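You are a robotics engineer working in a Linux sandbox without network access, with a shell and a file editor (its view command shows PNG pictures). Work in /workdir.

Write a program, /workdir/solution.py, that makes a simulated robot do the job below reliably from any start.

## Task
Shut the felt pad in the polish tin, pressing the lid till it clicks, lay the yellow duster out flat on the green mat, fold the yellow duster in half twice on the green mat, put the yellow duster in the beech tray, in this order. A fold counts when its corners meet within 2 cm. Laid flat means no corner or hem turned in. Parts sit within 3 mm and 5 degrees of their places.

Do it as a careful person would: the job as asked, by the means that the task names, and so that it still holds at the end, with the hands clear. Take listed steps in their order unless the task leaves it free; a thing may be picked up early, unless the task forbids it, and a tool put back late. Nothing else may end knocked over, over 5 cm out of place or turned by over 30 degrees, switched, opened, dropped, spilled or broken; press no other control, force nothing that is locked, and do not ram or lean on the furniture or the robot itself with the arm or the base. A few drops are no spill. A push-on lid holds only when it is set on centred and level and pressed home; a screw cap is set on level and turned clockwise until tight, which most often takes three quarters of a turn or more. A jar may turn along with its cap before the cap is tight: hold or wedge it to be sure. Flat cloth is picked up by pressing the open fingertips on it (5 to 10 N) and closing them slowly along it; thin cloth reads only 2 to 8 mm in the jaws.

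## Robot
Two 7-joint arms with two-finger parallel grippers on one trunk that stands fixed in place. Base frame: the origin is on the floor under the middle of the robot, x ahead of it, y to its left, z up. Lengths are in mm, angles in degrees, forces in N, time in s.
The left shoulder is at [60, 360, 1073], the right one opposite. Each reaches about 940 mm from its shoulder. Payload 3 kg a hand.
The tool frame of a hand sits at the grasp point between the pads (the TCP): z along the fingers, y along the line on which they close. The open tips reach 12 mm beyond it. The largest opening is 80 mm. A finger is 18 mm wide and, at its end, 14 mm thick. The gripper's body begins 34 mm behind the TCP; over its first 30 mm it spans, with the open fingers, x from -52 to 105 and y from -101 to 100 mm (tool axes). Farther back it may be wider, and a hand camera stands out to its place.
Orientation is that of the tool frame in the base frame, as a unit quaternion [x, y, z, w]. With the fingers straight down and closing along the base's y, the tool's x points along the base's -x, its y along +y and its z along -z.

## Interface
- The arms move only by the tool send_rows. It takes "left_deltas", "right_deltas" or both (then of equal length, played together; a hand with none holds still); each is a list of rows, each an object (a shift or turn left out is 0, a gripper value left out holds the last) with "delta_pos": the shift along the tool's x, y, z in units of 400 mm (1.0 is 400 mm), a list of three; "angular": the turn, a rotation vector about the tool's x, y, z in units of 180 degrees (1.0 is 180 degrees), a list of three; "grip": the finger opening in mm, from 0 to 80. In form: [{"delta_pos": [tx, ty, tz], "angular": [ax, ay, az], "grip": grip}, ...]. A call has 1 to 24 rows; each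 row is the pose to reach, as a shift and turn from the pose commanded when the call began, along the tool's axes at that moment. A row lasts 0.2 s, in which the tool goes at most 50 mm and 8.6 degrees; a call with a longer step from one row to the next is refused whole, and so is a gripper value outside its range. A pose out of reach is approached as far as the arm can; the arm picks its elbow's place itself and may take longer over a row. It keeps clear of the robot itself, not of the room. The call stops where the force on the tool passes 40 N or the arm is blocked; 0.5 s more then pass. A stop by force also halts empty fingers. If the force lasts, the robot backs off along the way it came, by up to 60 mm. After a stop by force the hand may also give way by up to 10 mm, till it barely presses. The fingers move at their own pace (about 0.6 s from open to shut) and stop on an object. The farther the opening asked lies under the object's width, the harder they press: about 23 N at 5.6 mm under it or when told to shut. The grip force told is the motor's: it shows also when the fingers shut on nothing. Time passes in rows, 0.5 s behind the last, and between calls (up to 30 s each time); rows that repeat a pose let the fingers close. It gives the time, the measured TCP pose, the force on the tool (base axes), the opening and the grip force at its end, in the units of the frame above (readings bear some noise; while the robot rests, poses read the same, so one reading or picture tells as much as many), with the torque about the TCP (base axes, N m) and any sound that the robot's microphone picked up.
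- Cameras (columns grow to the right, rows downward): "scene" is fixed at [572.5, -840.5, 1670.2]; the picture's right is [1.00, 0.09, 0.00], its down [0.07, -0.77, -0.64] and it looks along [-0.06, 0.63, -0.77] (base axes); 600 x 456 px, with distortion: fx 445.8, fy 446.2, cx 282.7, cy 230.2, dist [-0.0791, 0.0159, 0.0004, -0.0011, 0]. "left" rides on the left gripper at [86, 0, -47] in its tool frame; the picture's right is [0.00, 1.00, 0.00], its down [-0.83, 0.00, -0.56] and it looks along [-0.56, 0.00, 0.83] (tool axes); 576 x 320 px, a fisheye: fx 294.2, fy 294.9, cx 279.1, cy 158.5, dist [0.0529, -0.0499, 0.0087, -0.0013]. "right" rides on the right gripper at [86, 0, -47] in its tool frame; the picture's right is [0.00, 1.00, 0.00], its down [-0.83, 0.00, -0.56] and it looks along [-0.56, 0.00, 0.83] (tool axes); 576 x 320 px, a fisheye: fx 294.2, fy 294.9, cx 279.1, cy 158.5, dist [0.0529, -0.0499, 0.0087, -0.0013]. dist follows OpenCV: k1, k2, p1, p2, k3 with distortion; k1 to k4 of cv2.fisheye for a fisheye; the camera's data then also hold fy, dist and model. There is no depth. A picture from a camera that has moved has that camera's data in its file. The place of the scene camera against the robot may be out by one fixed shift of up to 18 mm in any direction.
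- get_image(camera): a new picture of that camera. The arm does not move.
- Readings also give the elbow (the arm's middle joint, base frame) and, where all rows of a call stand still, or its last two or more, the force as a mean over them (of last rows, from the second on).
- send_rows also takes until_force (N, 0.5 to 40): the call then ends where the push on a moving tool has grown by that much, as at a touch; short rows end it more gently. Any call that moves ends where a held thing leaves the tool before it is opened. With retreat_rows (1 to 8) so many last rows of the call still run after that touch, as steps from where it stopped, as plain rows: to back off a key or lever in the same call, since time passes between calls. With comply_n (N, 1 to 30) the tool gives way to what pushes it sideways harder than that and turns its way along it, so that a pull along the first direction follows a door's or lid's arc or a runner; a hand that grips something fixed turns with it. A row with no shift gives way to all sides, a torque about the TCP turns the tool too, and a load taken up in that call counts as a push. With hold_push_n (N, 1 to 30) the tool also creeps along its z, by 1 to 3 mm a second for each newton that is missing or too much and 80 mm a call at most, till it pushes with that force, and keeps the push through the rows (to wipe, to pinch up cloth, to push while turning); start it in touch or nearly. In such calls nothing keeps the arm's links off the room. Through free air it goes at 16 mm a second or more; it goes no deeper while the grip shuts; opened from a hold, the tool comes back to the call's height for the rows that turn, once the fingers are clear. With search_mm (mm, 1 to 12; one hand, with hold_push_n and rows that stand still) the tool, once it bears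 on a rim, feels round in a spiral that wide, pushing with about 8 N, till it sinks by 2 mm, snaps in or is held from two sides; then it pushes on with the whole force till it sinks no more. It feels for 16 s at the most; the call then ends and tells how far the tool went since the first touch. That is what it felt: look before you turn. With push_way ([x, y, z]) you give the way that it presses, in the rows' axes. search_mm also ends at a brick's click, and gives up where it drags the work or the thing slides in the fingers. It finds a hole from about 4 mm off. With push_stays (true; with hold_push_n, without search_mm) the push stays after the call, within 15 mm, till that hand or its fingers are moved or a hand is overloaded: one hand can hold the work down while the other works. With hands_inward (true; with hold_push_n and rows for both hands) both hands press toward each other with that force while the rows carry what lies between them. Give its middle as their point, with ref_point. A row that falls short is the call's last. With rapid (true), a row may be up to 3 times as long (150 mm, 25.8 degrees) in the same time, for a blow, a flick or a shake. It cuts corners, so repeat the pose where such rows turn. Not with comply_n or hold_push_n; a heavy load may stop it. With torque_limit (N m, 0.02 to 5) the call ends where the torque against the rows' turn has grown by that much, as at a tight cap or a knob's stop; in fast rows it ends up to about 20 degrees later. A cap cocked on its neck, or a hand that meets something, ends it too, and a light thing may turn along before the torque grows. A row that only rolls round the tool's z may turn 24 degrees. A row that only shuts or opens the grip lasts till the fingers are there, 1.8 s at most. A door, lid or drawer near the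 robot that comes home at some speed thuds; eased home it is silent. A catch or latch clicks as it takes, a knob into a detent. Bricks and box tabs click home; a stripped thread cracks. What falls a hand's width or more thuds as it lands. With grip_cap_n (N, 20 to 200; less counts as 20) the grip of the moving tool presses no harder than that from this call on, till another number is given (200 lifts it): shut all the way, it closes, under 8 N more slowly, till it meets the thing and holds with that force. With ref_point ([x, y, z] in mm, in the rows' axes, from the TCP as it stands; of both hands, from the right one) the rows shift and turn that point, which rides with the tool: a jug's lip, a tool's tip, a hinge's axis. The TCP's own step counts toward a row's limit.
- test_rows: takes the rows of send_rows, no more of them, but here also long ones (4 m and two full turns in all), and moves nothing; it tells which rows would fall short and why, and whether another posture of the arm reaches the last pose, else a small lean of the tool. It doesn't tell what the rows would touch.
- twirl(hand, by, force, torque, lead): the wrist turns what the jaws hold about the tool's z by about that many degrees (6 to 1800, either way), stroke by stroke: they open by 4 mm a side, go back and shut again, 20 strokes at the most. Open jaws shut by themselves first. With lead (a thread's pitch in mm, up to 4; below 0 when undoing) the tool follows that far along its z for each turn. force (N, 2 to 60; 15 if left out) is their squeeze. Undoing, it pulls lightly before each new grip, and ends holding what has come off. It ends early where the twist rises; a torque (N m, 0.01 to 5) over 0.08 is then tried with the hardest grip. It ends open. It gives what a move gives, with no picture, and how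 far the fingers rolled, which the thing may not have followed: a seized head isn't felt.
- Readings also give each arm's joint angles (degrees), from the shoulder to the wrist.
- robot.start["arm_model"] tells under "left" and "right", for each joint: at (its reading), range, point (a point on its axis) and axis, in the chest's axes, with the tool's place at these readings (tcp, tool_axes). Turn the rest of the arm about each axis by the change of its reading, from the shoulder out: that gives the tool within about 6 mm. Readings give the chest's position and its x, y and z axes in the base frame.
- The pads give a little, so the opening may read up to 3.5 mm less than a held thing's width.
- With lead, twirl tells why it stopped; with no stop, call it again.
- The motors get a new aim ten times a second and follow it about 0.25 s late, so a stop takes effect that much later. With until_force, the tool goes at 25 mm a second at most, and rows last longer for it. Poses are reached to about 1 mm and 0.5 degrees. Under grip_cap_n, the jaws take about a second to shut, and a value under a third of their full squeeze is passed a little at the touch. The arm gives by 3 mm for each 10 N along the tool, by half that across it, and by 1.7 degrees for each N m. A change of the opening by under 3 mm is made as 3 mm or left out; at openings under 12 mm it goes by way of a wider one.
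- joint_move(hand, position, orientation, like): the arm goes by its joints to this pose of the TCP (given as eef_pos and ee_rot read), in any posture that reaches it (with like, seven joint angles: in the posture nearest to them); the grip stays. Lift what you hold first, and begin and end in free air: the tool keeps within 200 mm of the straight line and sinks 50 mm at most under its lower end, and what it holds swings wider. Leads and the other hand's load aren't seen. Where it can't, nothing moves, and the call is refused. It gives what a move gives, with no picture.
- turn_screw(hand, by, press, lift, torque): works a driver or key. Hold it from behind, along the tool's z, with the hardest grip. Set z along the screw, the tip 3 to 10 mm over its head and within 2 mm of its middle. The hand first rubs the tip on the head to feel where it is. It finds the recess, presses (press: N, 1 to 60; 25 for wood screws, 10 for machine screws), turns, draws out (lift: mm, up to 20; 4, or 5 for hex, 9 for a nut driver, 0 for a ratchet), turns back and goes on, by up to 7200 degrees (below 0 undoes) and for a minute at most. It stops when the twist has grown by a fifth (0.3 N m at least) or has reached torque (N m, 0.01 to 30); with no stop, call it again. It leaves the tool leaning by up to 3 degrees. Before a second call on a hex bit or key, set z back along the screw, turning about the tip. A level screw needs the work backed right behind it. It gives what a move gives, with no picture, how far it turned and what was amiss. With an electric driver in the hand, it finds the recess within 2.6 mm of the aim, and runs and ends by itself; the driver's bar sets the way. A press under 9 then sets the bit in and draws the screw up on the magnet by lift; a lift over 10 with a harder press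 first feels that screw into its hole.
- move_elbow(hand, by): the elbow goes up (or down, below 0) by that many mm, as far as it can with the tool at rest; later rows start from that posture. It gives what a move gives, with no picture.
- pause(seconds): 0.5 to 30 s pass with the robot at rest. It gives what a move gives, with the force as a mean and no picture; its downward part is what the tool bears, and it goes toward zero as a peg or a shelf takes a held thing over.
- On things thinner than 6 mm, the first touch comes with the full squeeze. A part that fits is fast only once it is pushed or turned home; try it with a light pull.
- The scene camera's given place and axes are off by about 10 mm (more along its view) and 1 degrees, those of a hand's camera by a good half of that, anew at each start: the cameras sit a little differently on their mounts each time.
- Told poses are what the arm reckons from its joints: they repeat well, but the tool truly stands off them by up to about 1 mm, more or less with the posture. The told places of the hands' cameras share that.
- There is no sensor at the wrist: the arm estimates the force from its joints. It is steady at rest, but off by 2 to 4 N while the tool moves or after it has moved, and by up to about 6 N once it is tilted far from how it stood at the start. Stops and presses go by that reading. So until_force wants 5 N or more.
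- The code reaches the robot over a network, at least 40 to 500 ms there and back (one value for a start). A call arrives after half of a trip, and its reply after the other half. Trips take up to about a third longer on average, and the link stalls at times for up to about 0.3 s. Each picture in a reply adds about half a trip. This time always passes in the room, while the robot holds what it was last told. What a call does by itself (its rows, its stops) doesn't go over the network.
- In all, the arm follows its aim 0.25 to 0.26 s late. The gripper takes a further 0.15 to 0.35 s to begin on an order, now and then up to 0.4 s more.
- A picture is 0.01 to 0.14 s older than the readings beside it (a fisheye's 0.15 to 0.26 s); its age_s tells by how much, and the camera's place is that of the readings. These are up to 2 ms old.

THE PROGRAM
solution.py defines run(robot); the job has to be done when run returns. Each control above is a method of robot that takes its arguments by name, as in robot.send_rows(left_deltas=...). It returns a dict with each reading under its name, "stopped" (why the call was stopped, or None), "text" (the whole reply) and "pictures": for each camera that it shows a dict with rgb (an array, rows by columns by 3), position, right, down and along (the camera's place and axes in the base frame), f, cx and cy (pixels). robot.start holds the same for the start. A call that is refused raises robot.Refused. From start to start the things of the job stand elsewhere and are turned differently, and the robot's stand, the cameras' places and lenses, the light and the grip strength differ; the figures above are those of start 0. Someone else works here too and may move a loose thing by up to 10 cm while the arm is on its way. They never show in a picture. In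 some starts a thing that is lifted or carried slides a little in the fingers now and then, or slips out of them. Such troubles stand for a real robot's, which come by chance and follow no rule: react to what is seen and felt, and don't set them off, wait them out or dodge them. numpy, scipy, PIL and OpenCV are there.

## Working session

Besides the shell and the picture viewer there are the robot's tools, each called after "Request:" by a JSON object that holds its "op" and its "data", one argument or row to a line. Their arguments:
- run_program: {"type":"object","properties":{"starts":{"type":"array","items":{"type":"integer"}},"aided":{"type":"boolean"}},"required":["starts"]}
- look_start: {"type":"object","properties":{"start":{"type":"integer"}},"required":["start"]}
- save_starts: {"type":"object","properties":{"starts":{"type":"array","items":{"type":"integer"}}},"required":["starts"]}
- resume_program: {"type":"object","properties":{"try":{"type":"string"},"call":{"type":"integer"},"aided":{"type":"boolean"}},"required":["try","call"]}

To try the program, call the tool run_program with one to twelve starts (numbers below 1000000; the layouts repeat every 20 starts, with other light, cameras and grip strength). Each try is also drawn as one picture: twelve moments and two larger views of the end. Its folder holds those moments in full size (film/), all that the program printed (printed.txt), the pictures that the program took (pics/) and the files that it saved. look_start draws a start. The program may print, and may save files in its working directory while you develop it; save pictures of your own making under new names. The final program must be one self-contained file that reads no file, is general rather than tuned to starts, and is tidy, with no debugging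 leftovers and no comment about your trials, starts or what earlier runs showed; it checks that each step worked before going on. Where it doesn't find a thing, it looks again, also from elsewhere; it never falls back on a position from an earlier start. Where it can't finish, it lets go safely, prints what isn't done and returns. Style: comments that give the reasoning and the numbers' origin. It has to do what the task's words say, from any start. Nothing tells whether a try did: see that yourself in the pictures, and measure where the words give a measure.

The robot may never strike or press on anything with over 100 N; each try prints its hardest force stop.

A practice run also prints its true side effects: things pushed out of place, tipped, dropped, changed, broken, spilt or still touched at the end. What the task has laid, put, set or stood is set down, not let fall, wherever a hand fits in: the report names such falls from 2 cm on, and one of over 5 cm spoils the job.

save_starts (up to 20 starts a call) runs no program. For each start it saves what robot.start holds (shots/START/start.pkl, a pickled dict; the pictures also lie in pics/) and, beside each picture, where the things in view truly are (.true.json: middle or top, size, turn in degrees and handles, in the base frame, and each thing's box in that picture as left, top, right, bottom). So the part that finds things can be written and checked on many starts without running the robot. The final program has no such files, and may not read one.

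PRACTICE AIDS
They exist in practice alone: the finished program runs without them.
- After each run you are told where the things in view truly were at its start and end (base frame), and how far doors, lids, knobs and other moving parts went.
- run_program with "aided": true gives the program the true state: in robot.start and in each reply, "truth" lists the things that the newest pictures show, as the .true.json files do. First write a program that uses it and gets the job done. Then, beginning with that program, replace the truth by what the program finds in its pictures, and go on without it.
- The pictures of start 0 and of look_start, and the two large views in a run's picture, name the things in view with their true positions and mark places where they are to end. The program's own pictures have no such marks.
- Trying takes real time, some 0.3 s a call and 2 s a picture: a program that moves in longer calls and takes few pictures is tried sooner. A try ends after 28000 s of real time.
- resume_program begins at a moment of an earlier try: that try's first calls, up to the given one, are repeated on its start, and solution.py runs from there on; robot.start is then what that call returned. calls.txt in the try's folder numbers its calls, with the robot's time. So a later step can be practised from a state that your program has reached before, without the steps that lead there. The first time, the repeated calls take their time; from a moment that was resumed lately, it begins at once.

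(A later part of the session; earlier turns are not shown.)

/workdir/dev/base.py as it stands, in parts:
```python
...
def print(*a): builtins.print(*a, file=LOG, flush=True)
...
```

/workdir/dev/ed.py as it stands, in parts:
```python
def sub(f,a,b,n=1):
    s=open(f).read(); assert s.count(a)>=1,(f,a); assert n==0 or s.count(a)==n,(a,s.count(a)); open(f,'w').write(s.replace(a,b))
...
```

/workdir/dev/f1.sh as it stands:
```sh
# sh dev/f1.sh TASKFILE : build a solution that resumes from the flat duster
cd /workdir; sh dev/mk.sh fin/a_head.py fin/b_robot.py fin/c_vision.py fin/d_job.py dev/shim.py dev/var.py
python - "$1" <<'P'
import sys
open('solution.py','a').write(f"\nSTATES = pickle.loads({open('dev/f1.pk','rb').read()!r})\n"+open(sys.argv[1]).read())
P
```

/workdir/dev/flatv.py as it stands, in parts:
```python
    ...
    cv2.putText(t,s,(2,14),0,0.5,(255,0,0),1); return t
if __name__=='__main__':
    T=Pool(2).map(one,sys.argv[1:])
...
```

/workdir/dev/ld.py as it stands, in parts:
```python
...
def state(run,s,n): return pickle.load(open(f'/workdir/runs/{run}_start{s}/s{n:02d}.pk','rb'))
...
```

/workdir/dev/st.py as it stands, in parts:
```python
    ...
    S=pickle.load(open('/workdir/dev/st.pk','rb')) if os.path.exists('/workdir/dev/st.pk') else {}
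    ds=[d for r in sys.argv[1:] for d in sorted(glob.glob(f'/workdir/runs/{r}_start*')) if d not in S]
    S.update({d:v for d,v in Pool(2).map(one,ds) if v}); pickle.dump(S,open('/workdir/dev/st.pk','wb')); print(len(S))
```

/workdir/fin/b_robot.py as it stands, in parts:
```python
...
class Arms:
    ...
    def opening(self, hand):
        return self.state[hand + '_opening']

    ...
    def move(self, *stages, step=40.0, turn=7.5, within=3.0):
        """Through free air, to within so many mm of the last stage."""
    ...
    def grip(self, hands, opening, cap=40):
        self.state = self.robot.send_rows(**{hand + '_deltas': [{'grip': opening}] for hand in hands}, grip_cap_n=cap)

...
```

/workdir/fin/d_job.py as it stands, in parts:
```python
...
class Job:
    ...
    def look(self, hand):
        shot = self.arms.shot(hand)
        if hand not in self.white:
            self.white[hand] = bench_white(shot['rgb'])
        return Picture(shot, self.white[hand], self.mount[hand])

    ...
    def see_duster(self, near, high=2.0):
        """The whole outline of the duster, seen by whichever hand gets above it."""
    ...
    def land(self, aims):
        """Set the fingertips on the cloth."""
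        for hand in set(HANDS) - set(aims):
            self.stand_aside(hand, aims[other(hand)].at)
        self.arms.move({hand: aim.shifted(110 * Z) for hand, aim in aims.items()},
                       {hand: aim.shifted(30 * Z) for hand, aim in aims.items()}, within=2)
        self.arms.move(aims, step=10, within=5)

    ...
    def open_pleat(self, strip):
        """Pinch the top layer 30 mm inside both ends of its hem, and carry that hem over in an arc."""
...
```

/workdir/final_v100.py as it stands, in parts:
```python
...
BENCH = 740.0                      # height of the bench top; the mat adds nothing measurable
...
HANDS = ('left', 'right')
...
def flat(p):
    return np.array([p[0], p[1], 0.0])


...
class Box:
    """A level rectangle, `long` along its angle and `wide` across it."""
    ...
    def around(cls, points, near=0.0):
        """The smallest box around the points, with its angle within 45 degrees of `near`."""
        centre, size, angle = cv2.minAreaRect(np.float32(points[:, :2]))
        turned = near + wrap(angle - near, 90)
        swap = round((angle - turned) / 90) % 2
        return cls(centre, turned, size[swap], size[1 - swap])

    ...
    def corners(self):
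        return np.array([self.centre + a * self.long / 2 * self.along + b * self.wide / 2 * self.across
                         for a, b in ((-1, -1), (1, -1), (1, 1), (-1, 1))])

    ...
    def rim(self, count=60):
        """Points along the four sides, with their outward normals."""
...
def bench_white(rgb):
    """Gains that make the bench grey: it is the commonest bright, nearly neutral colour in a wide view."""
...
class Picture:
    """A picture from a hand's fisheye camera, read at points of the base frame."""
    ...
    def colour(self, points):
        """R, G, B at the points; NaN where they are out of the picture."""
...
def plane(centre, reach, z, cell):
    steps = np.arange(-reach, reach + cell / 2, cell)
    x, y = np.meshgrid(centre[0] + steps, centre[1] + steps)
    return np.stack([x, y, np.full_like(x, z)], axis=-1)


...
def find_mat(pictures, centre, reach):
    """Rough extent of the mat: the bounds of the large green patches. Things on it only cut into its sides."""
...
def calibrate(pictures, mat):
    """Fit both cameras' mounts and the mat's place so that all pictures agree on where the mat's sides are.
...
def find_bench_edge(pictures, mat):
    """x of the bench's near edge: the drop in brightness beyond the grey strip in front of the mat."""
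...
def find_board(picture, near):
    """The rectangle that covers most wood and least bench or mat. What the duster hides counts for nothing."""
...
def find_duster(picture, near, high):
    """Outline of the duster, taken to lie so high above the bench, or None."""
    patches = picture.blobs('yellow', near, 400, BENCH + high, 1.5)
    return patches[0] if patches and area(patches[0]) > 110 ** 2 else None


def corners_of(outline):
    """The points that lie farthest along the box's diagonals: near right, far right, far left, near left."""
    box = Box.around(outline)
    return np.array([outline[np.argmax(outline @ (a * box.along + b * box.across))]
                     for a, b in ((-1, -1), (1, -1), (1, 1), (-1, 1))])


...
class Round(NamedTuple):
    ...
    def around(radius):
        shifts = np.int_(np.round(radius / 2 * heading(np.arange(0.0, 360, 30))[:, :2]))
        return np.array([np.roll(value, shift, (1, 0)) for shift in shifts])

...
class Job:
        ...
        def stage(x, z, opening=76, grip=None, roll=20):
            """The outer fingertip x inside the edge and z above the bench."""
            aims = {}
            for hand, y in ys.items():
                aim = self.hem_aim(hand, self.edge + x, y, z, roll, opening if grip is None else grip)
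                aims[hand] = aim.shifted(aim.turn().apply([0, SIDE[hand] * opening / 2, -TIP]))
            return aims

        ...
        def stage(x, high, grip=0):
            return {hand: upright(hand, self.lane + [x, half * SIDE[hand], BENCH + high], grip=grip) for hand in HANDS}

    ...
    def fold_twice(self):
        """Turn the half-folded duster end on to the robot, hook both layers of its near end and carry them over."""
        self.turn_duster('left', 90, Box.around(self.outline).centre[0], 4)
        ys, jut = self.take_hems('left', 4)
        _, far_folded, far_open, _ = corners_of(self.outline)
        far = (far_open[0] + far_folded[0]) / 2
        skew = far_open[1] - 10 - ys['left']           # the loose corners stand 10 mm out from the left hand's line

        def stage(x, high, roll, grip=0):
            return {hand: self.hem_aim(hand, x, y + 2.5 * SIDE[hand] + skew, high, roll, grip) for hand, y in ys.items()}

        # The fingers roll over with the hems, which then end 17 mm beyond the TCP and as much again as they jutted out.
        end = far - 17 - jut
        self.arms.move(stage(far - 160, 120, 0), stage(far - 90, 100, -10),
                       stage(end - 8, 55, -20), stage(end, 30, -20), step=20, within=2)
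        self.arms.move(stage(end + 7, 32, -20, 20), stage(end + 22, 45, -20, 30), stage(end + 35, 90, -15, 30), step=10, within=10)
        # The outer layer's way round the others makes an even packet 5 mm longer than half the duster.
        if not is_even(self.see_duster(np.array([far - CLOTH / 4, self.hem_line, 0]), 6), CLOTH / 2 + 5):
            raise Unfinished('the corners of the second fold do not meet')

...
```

View /workdir/viz/a.png

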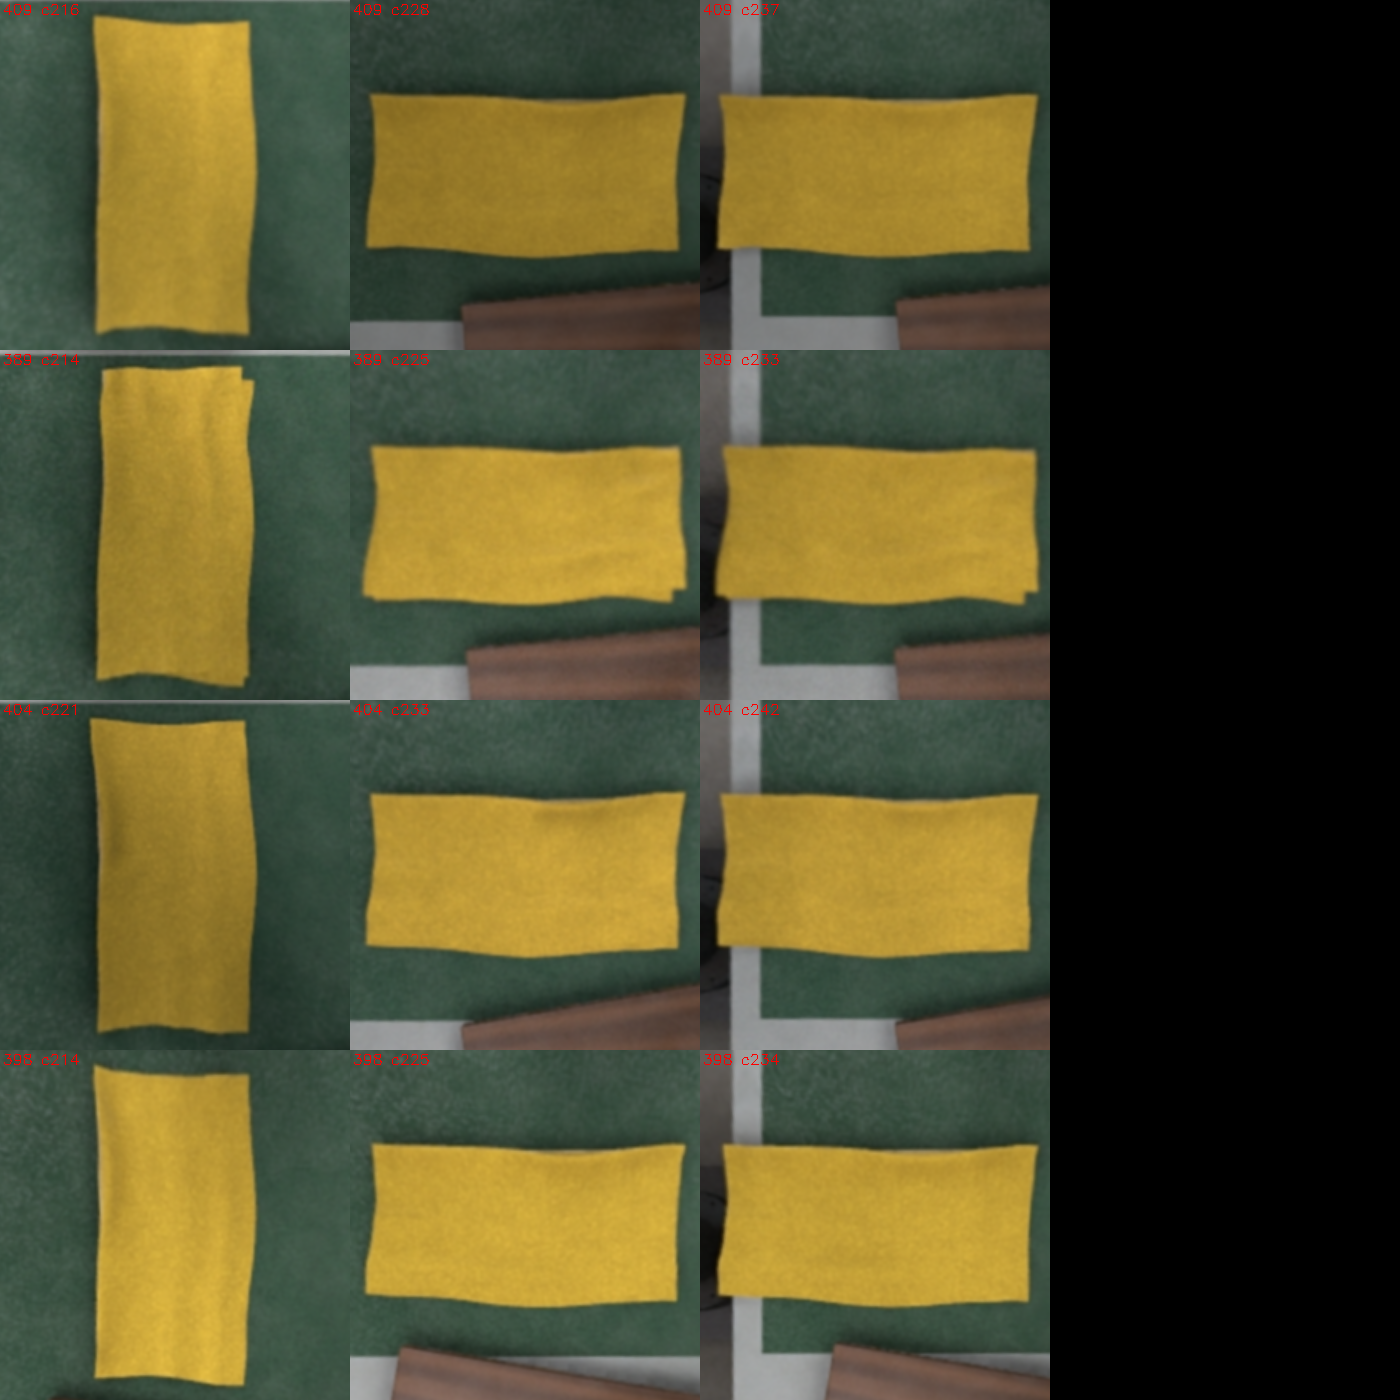

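```bash
cd /workdir && cat dev/f1s.py; sed -n 237,268p runs/119_start409/calls.txt | tr '\n' ';'; echo; sed -n 242,272p runs/119_start404/calls.txt | tr '\n' ';'
```

```text
"""python dev/f1s.py RUN:START ... : job state at the last picture of the flat duster of unaided tries -> dev/f1.pk (keyed by time)"""
import sys,glob,json,os,pickle,numpy as np
from PIL import Image
exec(open('/workdir/final_v100.py').read())
def load(f):
    j=json.load(open(f[:-4]+'.json')); j['rgb']=np.array(Image.open(f).convert('RGB')); return j
S=pickle.load(open('/workdir/dev/f1.pk','rb')) if os.path.exists('/workdir/dev/f1.pk') else {}
for a in sys.argv[1:]:
    r,s=a.split(':'); d=f'/workdir/runs/{r}_start{s}'
    fs=[f for f in sorted(glob.glob(d+'/pics/*.png')) if not os.path.basename(f).startswith('000')]
    calls=[l.split()[:2] for l in open(d+'/calls.txt') if 'get_image' in l]
    hand=lambda f:f[:-4].split('_')[-1]
    white={hand(f):bench_white(load(f)['rgb']) for f in fs[:2]}
    pics=[(hand(f),Picture(load(f),white[hand(f)],np.zeros(6))) for f in fs[:12]]
    mount,mat,miss=calibrate(pics,find_mat([p for _,p in pics[:2]],550*X,450))
    edge=find_bench_edge([p for _,p in pics],mat); last=None
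    for k in range(28,len(fs)):
        j=load(fs[k])
        if j['position'][2]<1050: continue
        o=find_duster(Picture(j,white[hand(fs[k])],mount[hand(fs[k])]),mat.centre,2.0)
        if o is None: continue
        if area(o)>0.94*CLOTH**2: last=(k,o,j)
        elif last and area(o)<0.6*CLOTH**2: break
    k,o,j=last
    lane=np.array([mat.centre[0],corners_of(o)[:,1].mean(),0.])
    S[float(calls[k][1])]=dict(white=white,mount=mount,mat=('Box',mat.__dict__),edge=edge,lane=lane,outline=o,hem_line=np.clip(20,lane[1]-25,min(lane[1]+85,mat.centre[1]+115)))
    print(f'{r}_start{s} call {calls[k]}',lane.round(),np.int_(corners_of(o)[:,:2]).tolist())
pickle.dump(S,open('/workdir/dev/f1.pk','wb'))
237 421.7 s get_image;238 424.0 s send_rows;239 427.8 s joint_move;240 431.0 s send_rows;241 434.6 s joint_move;242 436.2 s send_rows;243 437.7 s joint_move;244 440.1 s send_rows;245 441.3 s joint_move;246 443.1 s send_rows;247 446.1 s send_rows;248 447.2 s send_rows;249 448.2 s send_rows;250 450.1 s send_rows;251 453.6 s send_rows;252 457.5 s send_rows;253 458.5 s send_rows;254 462.1 s send_rows;255 463.5 s pause;256 463.9 s get_image;257 465.4 s pause;258 465.7 s get_image;259 469.3 s send_rows;260 471.8 s send_rows;261 473.1 s send_rows;262 476.1 s send_rows;263 477.4 s send_rows;264 479.8 s send_rows;265 481.2 s pause;266 481.5 s get_image;267 484.9 s send_rows;268 488.5 s send_rows;
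242 360.4 s get_image;243 362.3 s send_rows;244 365.6 s joint_move;245 367.9 s send_rows;246 370.6 s joint_move;247 372.0 s send_rows;248 373.2 s joint_move;249 374.5 s send_rows;250 375.4 s joint_move;251 376.9 s send_rows;252 379.0 s send_rows;253 379.7 s send_rows;254 381.3 s send_rows;255 384.5 s send_rows;256 388.1 s send_rows;257 388.8 s send_rows;258 392.0 s send_rows;259 393.1 s pause;260 393.1 s get_image;261 394.3 s pause;262 394.4 s get_image;263 397.6 s send_rows;264 399.8 s send_rows;265 400.9 s send_rows;266 403.6 s send_rows;267 404.6 s send_rows;268 407.3 s send_rows;269 408.4 s pause;270 408.4 s get_image;271 412.0 s send_rows;272 415.6 s send_rows;
```

```bash
cd /workdir && cat > dev/state.py <<'P'
"""python dev/state.py RUN:START:CALL:HIGH ... : job state at that picture of an unaided try -> dev/f1.pk (keyed by time)"""
import sys,glob,json,os,pickle,numpy as np
from PIL import Image
exec(open('/workdir/final_v100.py').read())
def load(f):
    j=json.load(open(f[:-4]+'.json')); j['rgb']=np.array(Image.open(f).convert('RGB')); return j
S=pickle.load(open('/workdir/dev/f1.pk','rb'))
for a in sys.argv[1:]:
    r,s,c,high=a.split(':'); d=f'/workdir/runs/{r}_start{s}'
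    fs=[f for f in sorted(glob.glob(d+'/pics/*.png')) if not os.path.basename(f).startswith('000')]
    calls=[l.split()[:2] for l in open(d+'/calls.txt') if 'get_image' in l]
    hand=lambda f:f[:-4].split('_')[-1]
    white={hand(f):bench_white(load(f)['rgb']) for f in fs[:2]}
    pics=[(hand(f),Picture(load(f),white[hand(f)],np.zeros(6))) for f in fs[:12]]
    mount,mat,miss=calibrate(pics,find_mat([p for _,p in pics[:2]],550*X,450))
    edge=find_bench_edge([p for _,p in pics],mat)
    pic=lambda f:Picture(load(f),white[hand(f)],mount[hand(f)])
    board=next(b for b in (find_board(pic(f),mat.centre+[40,240,0]) for f in fs[12:] if hand(f)=='left') if b is not None)
    lane=mat.centre+np.clip(board.corners()[:,1].min()-mat.centre[1]-175,-30,15)*Y
    k=[x[0] for x in calls].index(c); o=find_duster(pic(fs[k]),flat(load(fs[k])['position'])+0*X,float(high))
    S[float(calls[k][1])]=dict(white=white,mount=mount,mat=('Box',mat.__dict__),edge=edge,lane=lane,outline=o,hem_line=np.clip(20,lane[1]-25,min(lane[1]+85,mat.centre[1]+115)))
    print(f'{r}_start{s} call {calls[k]}',lane.round(),round(edge,1),np.int_(corners_of(o)[:,:2]).tolist())
pickle.dump(S,open('/workdir/dev/f1.pk','wb'))
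P
python dev/state.py 119:409:237:4 119:399:184:6 119:399:202:2 119:399:242:2
cat > /tmp/k6.py <<'P'
def TASK(job):
    job.turn_duster = lambda *a: None
    job.fold_twice()
P
sh dev/f1.sh /tmp/k6.py
```

```text
119_start409 call ['237', '421.7'] [ 588. -128.    0.] 348.3 [[337, -123], [655, -120], [644, 33], [331, 31]]
119_start399 call ['184', '260.2'] [538.  20.   0.] 298.1 [[319, -113], [447, -143], [454, 164], [336, 185]]
119_start399 call ['202', '295.1'] [538.  20.   0.] 298.1 [[572, -126], [692, -167], [647, 170], [467, 26]]
119_start399 call ['242', '381.3'] [538.  20.   0.] 298.1 [[381, -114], [692, -133], [716, 92], [428, 152]]
```

Request:
{"op": "resume_program", "data": {
  "try": "119_start409",
  "call": 237
}}

```text
start 409: the program ran to its end; ended at 490 s after 35 calls; force stops 0; side effects: none; picture: runs/120_start409/film.png
truly, at the start (base frame, mm): polish tin middle [825.0, -203.0, 760.0], turned 124.0 degrees; felt pad middle [878.0, -327.0, 749.0], turned 42.0 degrees; red tin lid middle [808.0, -504.0, 748.0], turned -78.0 degrees; yellow duster middle [567.0, 180.0, 759.0], its own corners [[451.0, 122.0, 741.0], [397.0, 184.0, 741.0], [690.0, 242.0, 772.0], [739.0, 171.0, 761.0]], 37% lying open; green mat top [588.0, -100.0, 740.0], turned -90.0 degrees; beech tray top [521.0, -360.0, 746.0], turned -72.0 degrees; beech tray middle [521.0, -360.0, 753.0], turned -72.0 degrees; polished walnut board middle [701.0, 149.0, 750.0], turned -95.0 degrees; raised ash panel middle [613.0, 385.0, 808.0], turned -90.0 degrees; raised ash panel middle [683.0, 385.0, 808.0], turned -90.0 degrees; oak end rail middle [468.0, 360.0, 750.0], turned -91.0 degrees
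truly, at the end (base frame, mm): polish tin middle [826.0, -203.0, 760.0], turned 124.0 degrees; red tin lid middle [826.0, -203.0, 778.0], turned -77.0 degrees; yellow duster middle [585.0, -37.0, 746.0], its own corners [[663.0, 30.0, 745.0], [671.0, 31.0, 743.0], [660.0, 34.0, 742.0], [657.0, 28.0, 741.0]], 26% lying open; green mat top [588.0, -100.0, 740.0], turned -90.0 degrees; beech tray top [521.0, -436.0, 746.0], turned -90.0 degrees; beech tray middle [521.0, -436.0, 753.0], turned -90.0 degrees; polished walnut board middle [701.0, 149.0, 750.0], turned -95.0 degrees
```

```bash
cd /workdir && cut -c1-250 runs/120_start409/log.txt | tail -22
```

```text
#11 t=442.7 hook/fly n=8  r [517.4, -240.1, 1000.7] F[0, 0, 1] o80.0 q[-35, -11, 49, 138, 11, 49, -83]   
#12 joint_move right [-79, 49, 101, 134, -52, 69, -37]
#13 t=447.4 hook/fly n=4  l [472.8, 55.6, 960.5] F[2, 0, 1] o80.0 q[-46, 56, 92, 127, -61, 72, -12]   
#14 joint_move left [-46, 42, 88, 128, -50, 61, -19]
#15 t=450.5 hook/fly n=4  r [474.0, -130.0, 959.7] F[1, 0, -1] o80.0 q[-62, 43, 95, 136, -51, 61, -24]   
#16 joint_move right [-62, 45, 95, 136, -53, 62, -23]
#17 t=453.4 take_hems/hook n=4  l [425.8, 18.0, 833.6] F[1, 0, 0] o76.0 q[-30, 41, 62, 138, -107, 27, 27] r [423.9, -91.1, 834.0] F[0, 1, -1] o76.0 q[-42, 37, 70, 146, -99, 36, 18]   
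#18 t=455.9 take_hems/hook n=7  l [351.0, 19.2, 748.4] F[0, -1, 1] o76.0 q[-21, 52, 55, 142, -128, 37, 46] r [350.2, -90.7, 749.6] F[1, 1, -2] o76.0 q[-30, 47, 58, 149, -118, 44, 38]   
#19 t=457.7 take_hems/hook n=5  l [369.8, 17.9, 748.8] F[-1, -1, 0] o76.0 q[-21, 52, 54, 139, -126, 35, 43] r [370.1, -90.7, 749.0] F[0, 1, 0] o76.0 q[-30, 48, 57, 147, -117, 43, 35]   
#20 t=461.2 take_hems/hook n=13  l [389.7, 18.6, 775.0] F[-1, -1, -1] o76.0 q[-24, 48, 56, 139, -122, 32, 39] r [390.0, -90.8, 775.4] F[3, 2, -1] o76.0 q[-33, 43, 60, 146, -111, 40, 29]   
#21 t=465.1 take_hems/hook n=15 {'grip_cap_n': 40} l [355.5, 18.3, 763.1] F[3, -1, 4] o2.7 q[-23, 50, 57, 142, -125, 36, 44] r [354.4, -90.5, 762.9] F[1, 1, -2] o2.3 q[-32, 45, 60, 150, -116, 43, 36]   
#22 t=466.1 take_hems/hook n=1 {'grip_cap_n': 40} l [355.5, 18.4, 763.1] F[3, -1, 4] o2.7 q[-23, 50, 57, 142, -125, 36, 44] r [354.4, -90.5, 762.9] F[1, 1, -2] o2.3 q[-32, 45, 60, 150, -116, 43, 36]   
#23 t=469.6 take_hems/hook n=13  l [440.2, 17.9, 851.5] F[0, -2, 0] o2.7 q[-33, 42, 65, 137, -80, 26, 3] r [439.9, -90.5, 852.1] F[1, 2, -1] o2.3 q[-46, 40, 73, 143, -77, 38, -1]   
#25 PIC p02_take_hems-hook left None
#27 PIC p03_take_hems-hook right None
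#28 t=476.8 TASK/fold_twice n=13  l [619.0, 20.4, 769.4] F[1, 0, 3] o2.7 q[-21, 76, 61, 88, -44, 62, -41] r [619.3, -88.8, 770.7] F[1, 2, 0] o2.3 q[-24, 71, 60, 90, -48, 70, -41]   
#29 t=479.3 TASK/fold_twice n=8  l [653.1, 20.7, 830.4] F[2, -1, 0] o29.6 q[-21, 71, 64, 86, -45, 63, -41] r [653.5, -90.9, 828.8] F[1, 0, -1] o30.4 q[-24, 67, 63, 88, -48, 72, -42]   
#30 t=480.6 fly/rise n=2  r [653.5, -89.7, 879.9] F[0, 0, -2] o30.4 q[-25, 63, 65, 88, -45, 76, -42]   
#31 t=483.6 stand_aside/fly n=11  r [480.0, -443.7, 1008.6] F[0, 1, 0] o30.4 q[-115, 49, 110, 142, -49, 69, -34]   
#32 t=484.9 fly/rise n=2  l [653.6, 21.7, 879.4] F[1, 0, 0] o29.6 q[-22, 67, 67, 86, -42, 67, -40]   
#33 t=487.9 see_duster/fly n=7  l [576.3, -41.5, 1110.2] F[0, 0, 0] o80.0 q[3, 44, 64, 69, -48, 105, -29]   
#35 PIC p04_fold_twice-see_duster left None
```

```bash
cd /workdir && cat > dev/held.py <<'P'
"""python dev/held.py RUN:START ... : the two pictures taken with the hems of the second fold in hand, and the next one"""
import sys,glob,os,json,cv2,numpy as np
from PIL import Image
rows=[]
for a in sys.argv[1:]:
    r,s=a.split(':'); d=f'/workdir/runs/{r}_start{s}'
    fs=[f for f in sorted(glob.glob(d+'/pics/*.png')) if not os.path.basename(f).startswith('000')]
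    z=[json.load(open(f[:-4]+'.json'))['position'][2] for f in fs]
    k=max(k for k in range(len(fs)-2) if z[k]<950 and z[k+1]<950 and fs[k].endswith('left.png') and fs[k+1].endswith('right.png'))
    T=[np.array(Image.open(f).convert('RGB'))[:,60:500].copy() for f in fs[k:k+3]]
    cv2.putText(T[0],a,(2,16),0,0.6,(255,0,0),2); rows.append(np.hstack(T))
Image.fromarray(np.vstack(rows)).save('/workdir/viz/a.png')
P
python dev/held.py 119:409 120:409 119:404
```

```text
(no output)
```

View /workdir/viz/a.png

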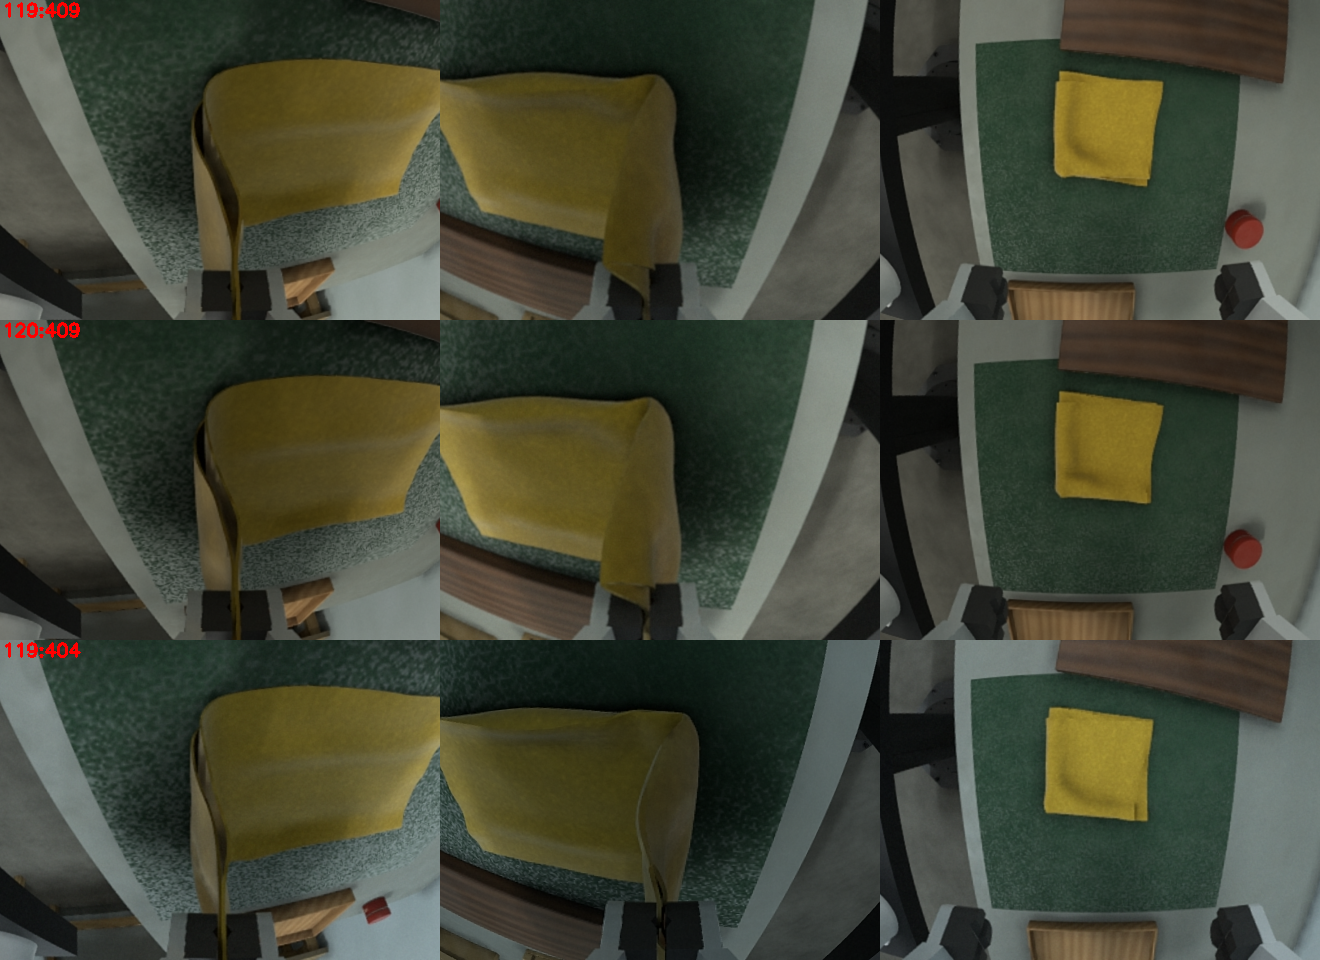

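```bash
cd /workdir && cat > dev/sf.py <<'P'
"""python dev/sf.py RUN ... : outlines before and after the second fold, and the right hand's picture -> dev/sf.pk, viz/a.png"""
import sys,glob,json,os,cv2,pickle,numpy as np
from PIL import Image
from multiprocessing import Pool
exec(open('/workdir/final_v100.py').read())
def load(f):
    j=json.load(open(f[:-4]+'.json')); j['rgb']=np.array(Image.open(f).convert('RGB')); return j
def one(d):
    try:
        fs=[f for f in sorted(glob.glob(d+'/pics/*.png')) if not os.path.basename(f).startswith('000')]
        hand=lambda f:f[:-4].split('_')[-1]
        white={hand(f):bench_white(load(f)['rgb']) for f in fs[:2]}
        pics=[(hand(f),Picture(load(f),white[hand(f)],np.zeros(6))) for f in fs[:12]]
        mount,mat,miss=calibrate(pics,find_mat([p for _,p in pics[:2]],550*X,450))
        edge=find_bench_edge([p for _,p in pics],mat)
        z=[json.load(open(f[:-4]+'.json'))['position'][2] for f in fs]
        k=max(k for k in range(30,len(fs)-2) if z[k]<950 and z[k+1]<950 and fs[k].endswith('left.png') and fs[k+1].endswith('right.png'))
        pic=lambda f:Picture(load(f),white[hand(f)],mount[hand(f)])
        a=find_duster(pic(fs[k-1]),mat.centre-90*X,4); p=pic(fs[k+2]); b=find_duster(p,mat.centre,6)
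        c=corners_of(a)[1:3].mean(axis=0)-70*X
        t=np.uint8(np.clip(np.nan_to_num(p.colour(plane(c,110,BENCH+5,1.0)[:220,:220]))*1.3,0,255)).copy()
        cv2.polylines(t,[np.int32((a-c)[:,:2]+110)],True,(255,0,0),1)
        return d,(edge,a,b,t,load(fs[k+1])['rgb'][60:,220:360],load(fs[k])['rgb'][60:,220:360])
    except Exception as e: print(d,repr(e))
    return d,None
if __name__=='__main__':
    S=pickle.load(open('/workdir/dev/sf.pk','rb')) if os.path.exists('/workdir/dev/sf.pk') else {}
    ds=[d for r in sys.argv[1:] for d in sorted(glob.glob(f'/workdir/runs/{r}_start*'))]
    S.update({d:v for d,v in Pool(2).map(one,[d for d in ds if d not in S]) if v}); pickle.dump(S,open('/workdir/dev/sf.pk','wb'))
    T=[]
    for d in ds:
        if d in S:
            t=np.hstack([S[d][3],cv2.resize(S[d][4],(100,220))]); cv2.putText(t,d[-3:],(2,14),0,0.5,(255,255,255),1); T.append(t)
    while len(T)%5: T.append(T[0]*0)
    Image.fromarray(np.vstack([np.hstack(T[k:k+5]) for k in range(0,len(T),5)])).save('/workdir/viz/a.png')
P
python dev/sf.py 119 102
```

```text
/workdir/runs/119_start399 ValueError('max() iterable argument is empty')
```

View /workdir/viz/a.png

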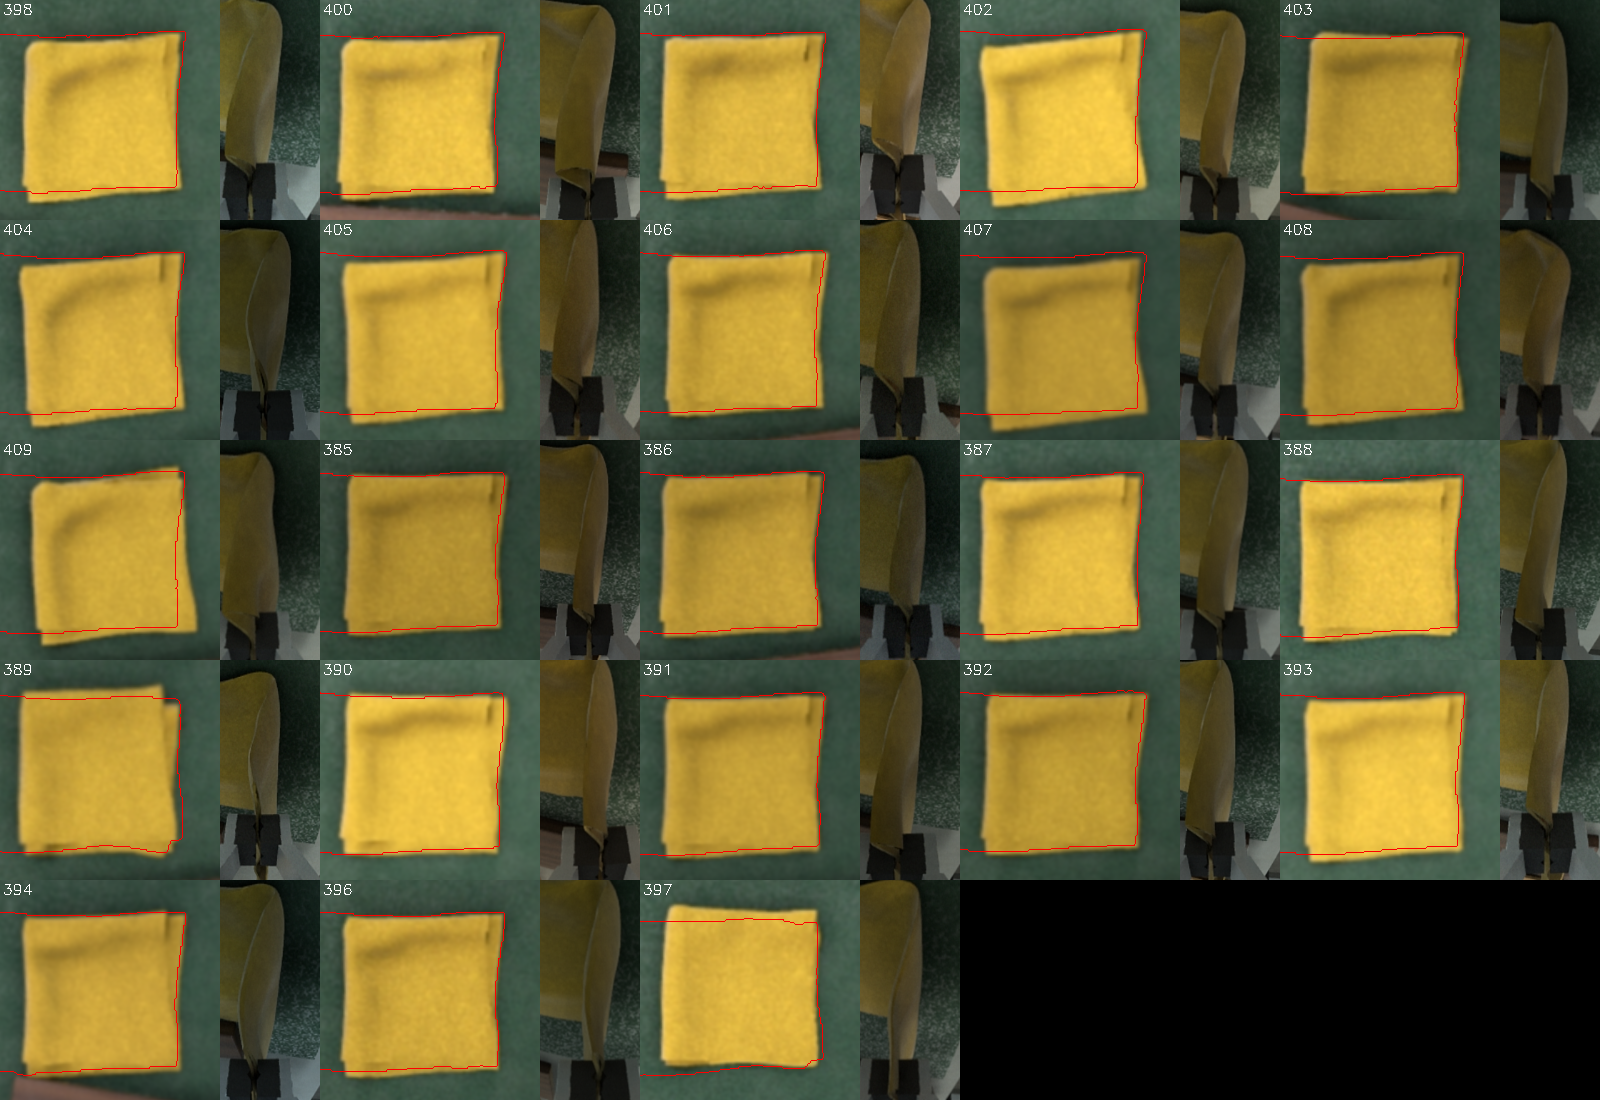

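```bash
cd /workdir && python - <<'P'
import pickle,glob,numpy as np
exec(open('/workdir/final_v100.py').read())
np.set_printoptions(precision=2,suppress=True)
d='runs/120_start409/'
s=pickle.load(open(d+'s04.pk','rb')); print(s['mount'], s['edge'], s['mat'])
p,_=pickle.load(open(glob.glob(d+'p04*')[0],'rb'))
o=find_duster(Picture(p,s['white']['left'],s['mount']['left']),s['lane'],6); print(corners_of(o))
S=pickle.load(open('dev/sf.pk','rb'))
for k,(edge,a,b,*_) in S.items():
    ca,cb=corners_of(a),corners_of(b); box=Box.around(a); rim=a-box.centre
    line=(rim@box.along)[abs(rim@box.across-58)<8]; line2=(rim@box.along)[abs(rim@box.across+47)<8]
    print(k[-3:],round(edge,1),'jut',round(edge-box.centre[0]-line.min(),1),round(edge-box.centre[0]-line2.min(),1),'span',round(np.ptp(line)),'y',round(box.centre[1]),'d far-left',(cb[2]-ca[2])[:2].round(),'fold',round((cb[0,0]+cb[3,0]-ca[1,0]-ca[2,0])/2))
P
sed -n 1,8p runs/120_start409/log.txt | cut -c1-200
```

```text
{'left': array([-5.28, -4.79, -3.54, -0.23, -0.4 ,  0.08]), 'right': array([ 4.72, -0.98,  1.15, -0.55, -0.51, -0.13])} 348.2950796690244 ('Box', {'centre': array([588.05, -99.83,   0.  ]), 'angle': 0.0, 'long': 420.0, 'wide': 400.0, 'along': array([1., 0., 0.]), 'across': array([0., 1., 0.])})
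[[ 509.05 -107.74    0.  ]
 [ 653.05 -122.74    0.  ]
 [ 668.05   30.26    0.  ]
 [ 516.55   49.76    0.  ]]
398 349.1 jut 16.0 9.5 span 315 y 21 d far-left [4. 0.] fold -152
400 296.8 jut 14.8 7.8 span 315 y 9 d far-left [-4.  6.] fold -157
401 248.3 jut 14.6 8.2 span 315 y 20 d far-left [4. 2.] fold -154
402 298.2 jut 15.6 8.1 span 317 y 19 d far-left [10. -2.] fold -152
403 298.7 jut 16.4 8.9 span 315 y -46 d far-left [-2.  4.] fold -148
404 347.2 jut 16.3 7.8 span 317 y -45 d far-left [8. 2.] fold -152
405 298.4 jut 15.7 10.8 span 315 y 19 d far-left [ 9. -2.] fold -152
406 297.8 jut 17.6 9.3 span 315 y -45 d far-left [8. 0.] fold -148
407 299.2 jut 15.0 8.4 span 317 y 19 d far-left [9. 4.] fold -150
408 299.2 jut 15.1 8.5 span 317 y 30 d far-left [6. 2.] fold -152
409 348.3 jut 16.2 8.7 span 315 y -42 d far-left [21.  2.] fold -142
385 297.8 jut 16.1 11.1 span 315 y 20 d far-left [2. 3.] fold -149
386 299.3 jut 14.7 7.8 span 315 y -43 d far-left [4. 0.] fold -154
387 297.5 jut 16.1 9.1 span 316 y 20 d far-left [0. 3.] fold -155
388 298.1 jut 16.9 11.8 span 314 y 31 d far-left [-3.  4.] fold -156
389 347.9 jut 17.0 5.3 span 327 y -39 d far-left [-10.  12.] fold -155
390 248.3 jut 15.9 8.0 span 317 y 20 d far-left [-3.  6.] fold -152
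391 298.4 jut 16.5 9.0 span 318 y 20 d far-left [2. 3.] fold -152
392 348.1 jut 15.8 12.9 span 314 y 20 d far-left [3. 2.] fold -151
393 348.6 jut 15.9 9.4 span 317 y 19 d far-left [4. 3.] fold -150
394 348.1 jut 15.4 7.0 span 317 y 8 d far-left [4. 3.] fold -154
396 298.6 jut 15.6 8.7 span 317 y 19 d far-left [2. 2.] fold -152
397 348.9 jut 15.7 9.7 span 324 y 45 d far-left [-9.  8.] fold -153
#1 t=424.5 slide/land n=9  l [560.9, -42.2, 786.5] F[0, 0, 2] o80.0 q[13, 44, 26, 103, -29, 38, -32]   
#2 t=426.2 slide/land n=4  l [560.1, -41.8, 754.7] F[1, 0, 2] o80.0 q[15, 48, 24, 102, -31, 36, -31]   
#3 t=427.9 slide/press n=4 {'hold_push_n': 5} l [562.2, -43.2, 754.1] F[-1, 1, 5] o80.0 q[15, 48, 24, 101, -31, 36, -32]   
#4 t=429.3 take_hems/slide n=2  l [562.5, -43.3, 813.1] F[1, 0, 0] o80.0 q[12, 41, 27, 104, -27, 41, -34]   
#5 t=430.5 fly/rise n=2  l [562.8, -42.9, 879.1] F[1, 0, -1] o80.0 q[10, 34, 31, 105, -23, 46, -36]   
#6 t=432.6 see_duster/fly n=6  l [528.9, -43.4, 1109.5] F[1, 0, 0] o80.0 q[19, 23, 32, 82, -24, 93, -36]   
#8 PIC p01_take_hems-see_duster left None
#9 t=436.6 hook/fly n=6  l [517.6, 164.5, 999.5] F[1, -1, 1] o80.0 q[0, -3, 23, 133, 2, 49, -68]   
```

```bash
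cd /workdir && grep -n "def grip" -A6 fin/b_robot.py; python - <<'P'
exec(open('/workdir/dev/ed.py').read())
sub(J,'''        self.arms.move(stage(end + 7, 32, -20, 20), stage(end + 22''','''        self.arms.grip(HANDS, 12)          # at rest, since jaws that open late would take the hems along
        self.arms.move(stage(end + 7, 32, -20, 20), stage(end + 22''')
P
cat > /tmp/k6.py <<'P'
def TASK(job):
    job.turn_duster = lambda *a: None
    take = job.take_hems
    def spy(*a):
        r = take(*a); print(np.int_(corners_of(job.outline)[:, :2]).tolist(), r); return r
    job.take_hems = spy
    job.fold_twice()
P
sh dev/f1.sh /tmp/k6.py; python - <<'P'
import pickle,glob,numpy as np
exec(open('/workdir/final_v100.py').read())
d='/workdir/runs/120_start409/'
s=pickle.load(open(d+'s04.pk','rb')); print(np.int_(corners_of(s['outline'])[:,:2]).tolist())
P
```

```text
144:    def grip(self, hands, opening, cap=40):
145-        self.state = self.robot.send_rows(**{hand + '_deltas': [{'grip': opening}] for hand in hands}, grip_cap_n=cap)
146-
147-    def lift(self, hands, by):
148-        self.move({hand: self.pose(hand).shifted(by * Z) for hand in hands})
149-
150-    def rest(self, seconds):
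[[337, -121], [653, -124], [649, 28], [335, 32]]
```

Request:
{"op": "resume_program", "data": {
  "try": "119_start409",
  "call": 237
}}

```text
start 409: the program ran to its end; ended at 494 s after 36 calls; force stops 0; side effects: none; picture: runs/121_start409/film.png
truly, at the start (base frame, mm): polish tin middle [825.0, -203.0, 760.0], turned 124.0 degrees; felt pad middle [878.0, -327.0, 749.0], turned 42.0 degrees; red tin lid middle [808.0, -504.0, 748.0], turned -78.0 degrees; yellow duster middle [567.0, 180.0, 759.0], its own corners [[451.0, 122.0, 741.0], [397.0, 184.0, 741.0], [690.0, 242.0, 772.0], [739.0, 171.0, 761.0]], 37% lying open; green mat top [588.0, -100.0, 740.0], turned -90.0 degrees; beech tray top [521.0, -360.0, 746.0], turned -72.0 degrees; beech tray middle [521.0, -360.0, 753.0], turned -72.0 degrees; polished walnut board middle [701.0, 149.0, 750.0], turned -95.0 degrees; raised ash panel middle [613.0, 385.0, 808.0], turned -90.0 degrees; raised ash panel middle [683.0, 385.0, 808.0], turned -90.0 degrees; oak end rail middle [468.0, 360.0, 750.0], turned -91.0 degrees
truly, at the end (base frame, mm): polish tin middle [826.0, -203.0, 760.0], turned 124.0 degrees; red tin lid middle [826.0, -203.0, 778.0], turned -77.0 degrees; yellow duster middle [572.0, -38.0, 745.0], its own corners [[642.0, 34.0, 746.0], [652.0, 35.0, 744.0], [646.0, 37.0, 743.0], [643.0, 31.0, 741.0]], 27% lying open; green mat top [588.0, -100.0, 740.0], turned -90.0 degrees; beech tray top [521.0, -436.0, 746.0], turned -90.0 degrees; beech tray middle [521.0, -436.0, 753.0], turned -90.0 degrees; polished walnut board middle [701.0, 149.0, 750.0], turned -95.0 degrees
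[[341, -124], [656, -121], [646, 32], [334, 29]] ({'left': np.float64(14.263626098632812), 'right': np.float64(-90.73637390136719)}, np.float64(15.382301184305732))
```

```bash
cd /workdir && cat > /tmp/k7.py <<'P'
def TASK(job):
    pinch = job.pinch
    def spy(*a):
        job.land(a[0]); job.look('right')
        pinch(*a); print([job.arms.opening(h) for h in HANDS]); job.look('right')
    job.pinch = spy
    strip = Box.around(job.outline, -100); print(strip.centre, strip.angle, strip.long, strip.wide)
    lay = job.lay_hem
    def spy2(side, *way):
        job.arms.move(way[0], step=30, within=10); job.look('right'); job.look('left'); lay(side, *way[1:])
    job.lay_hem = spy2
    job.open_pleat(strip)
    job.see_duster(job.lane)
P
sh dev/f1.sh /tmp/k7.py; sed -n 160,198p runs/119_start399/calls.txt | tr '\n' ';'
```

```text
160 218.8 s send_rows;161 220.2 s send_rows;162 222.9 s send_rows;163 225.6 s send_rows;164 226.7 s send_rows;165 227.8 s send_rows;166 231.3 s send_rows;167 232.4 s pause;168 232.6 s get_image;169 236.2 s send_rows;170 237.7 s send_rows;171 239.4 s send_rows;172 240.5 s send_rows;173 241.6 s send_rows;174 245.2 s send_rows;175 246.3 s pause;176 246.5 s get_image;177 250.3 s send_rows;178 251.6 s send_rows;179 253.2 s send_rows;180 254.3 s send_rows;181 255.4 s send_rows;182 258.9 s send_rows;183 260.1 s pause;184 260.2 s get_image;185 263.4 s send_rows;186 264.8 s send_rows;187 271.1 s send_rows;188 272.2 s send_rows;189 275.8 s send_rows;190 278.3 s send_rows;191 281.4 s send_rows;192 282.5 s send_rows;193 283.6 s send_rows;194 286.8 s send_rows;195 287.9 s send_rows;196 290.3 s send_rows;197 291.4 s pause;198 291.6 s get_image;
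```

Request:
{"op": "resume_program", "data": {
  "try": "119_start399",
  "call": 184
}}

```text
start 399: the program ran to its end; ended at 304 s after 29 calls; force stops 0; side effects: none; picture: runs/122_start399/film.png
truly, at the start (base frame, mm): polish tin middle [762.0, -146.0, 760.0], turned -77.0 degrees; felt pad middle [617.0, -244.0, 749.0], turned 105.0 degrees; red tin lid middle [609.0, -365.0, 748.0], turned -1.0 degrees; yellow duster middle [522.0, 332.0, 764.0], its own corners [[398.0, 279.0, 761.0], [357.0, 342.0, 741.0], [648.0, 390.0, 773.0], [694.0, 317.0, 761.0]], 36% lying open; green mat top [538.0, 50.0, 740.0], turned -90.0 degrees; beech tray top [443.0, -187.0, 746.0], turned -94.0 degrees; beech tray middle [443.0, -187.0, 753.0], turned -94.0 degrees; polished walnut board middle [586.0, 320.0, 750.0], turned -105.0 degrees; raised ash panel middle [563.0, 535.0, 808.0], turned -90.0 degrees; raised ash panel middle [633.0, 535.0, 808.0], turned -90.0 degrees; oak end rail middle [418.0, 510.0, 750.0], turned -91.0 degrees
truly, at the end (base frame, mm): polish tin middle [763.0, -146.0, 760.0], turned -77.0 degrees; red tin lid middle [763.0, -146.0, 778.0], turned 0.0 degrees; yellow duster middle [617.0, -19.0, 748.0], its own corners [[499.0, 50.0, 742.0], [656.0, 168.0, 744.0], [656.0, -133.0, 756.0], [635.0, -165.0, 741.0]], 44% lying open; green mat top [538.0, 50.0, 740.0], turned -90.0 degrees; beech tray top [442.0, -288.0, 746.0], turned -90.0 degrees; beech tray middle [442.0, -288.0, 753.0], turned -90.0 degrees
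[392.6  23.1   0. ] -92.83100128173828 337.91949462890625 135.88888549804688
[1.9, 4.1]
```

```bash
cd /workdir && cat > dev/all.py <<'P'
import glob,pickle,sys,numpy as np
from PIL import Image
T=[pickle.load(open(f,'rb'))[0]['rgb'][:,110:450] for r in sys.argv[1:] for f in sorted(glob.glob(f'/workdir/runs/{r}*/p??_*.pkl'))]
while len(T)%5: T.append(T[0]*0)
Image.fromarray(np.vstack([np.hstack(T[k:k+5]) for k in range(0,len(T),5)])).resize((1275,240*len(T)//5)).save('/workdir/viz/a.png')
P
python dev/all.py 122; grep "pinch" runs/122_start399/log.txt | sed 's/q\[[^]]*\]//g' | cut -c1-170
```

```text
#5 t=267.9 pinch/land n=5  l [382.6, 161.7, 786.9] F[0, 1, 3] o38.4  r [397.5, -76.9, 786.7] F[-1, 0, 1] o38.4    
#6 t=269.5 pinch/land n=4  l [383.2, 162.9, 755.1] F[0, 2, 1] o38.4  r [399.6, -77.8, 756.1] F[0, 2, 0] o38.4    
#7 t=275.8 pinch/press n=4 {'hold_push_n': 5} l [382.9, 163.0, 754.7] F[-1, -1, 6] o1.9  r [400.4, -77.2, 756.7] F[1, 2, 5] o4.1    
#8 t=276.9 spy/pinch n=2  l [382.8, 163.8, 756.6] F[-1, -1, 0] o1.9  r [400.2, -77.5, 757.0] F[1, 1, 3] o4.1    
```

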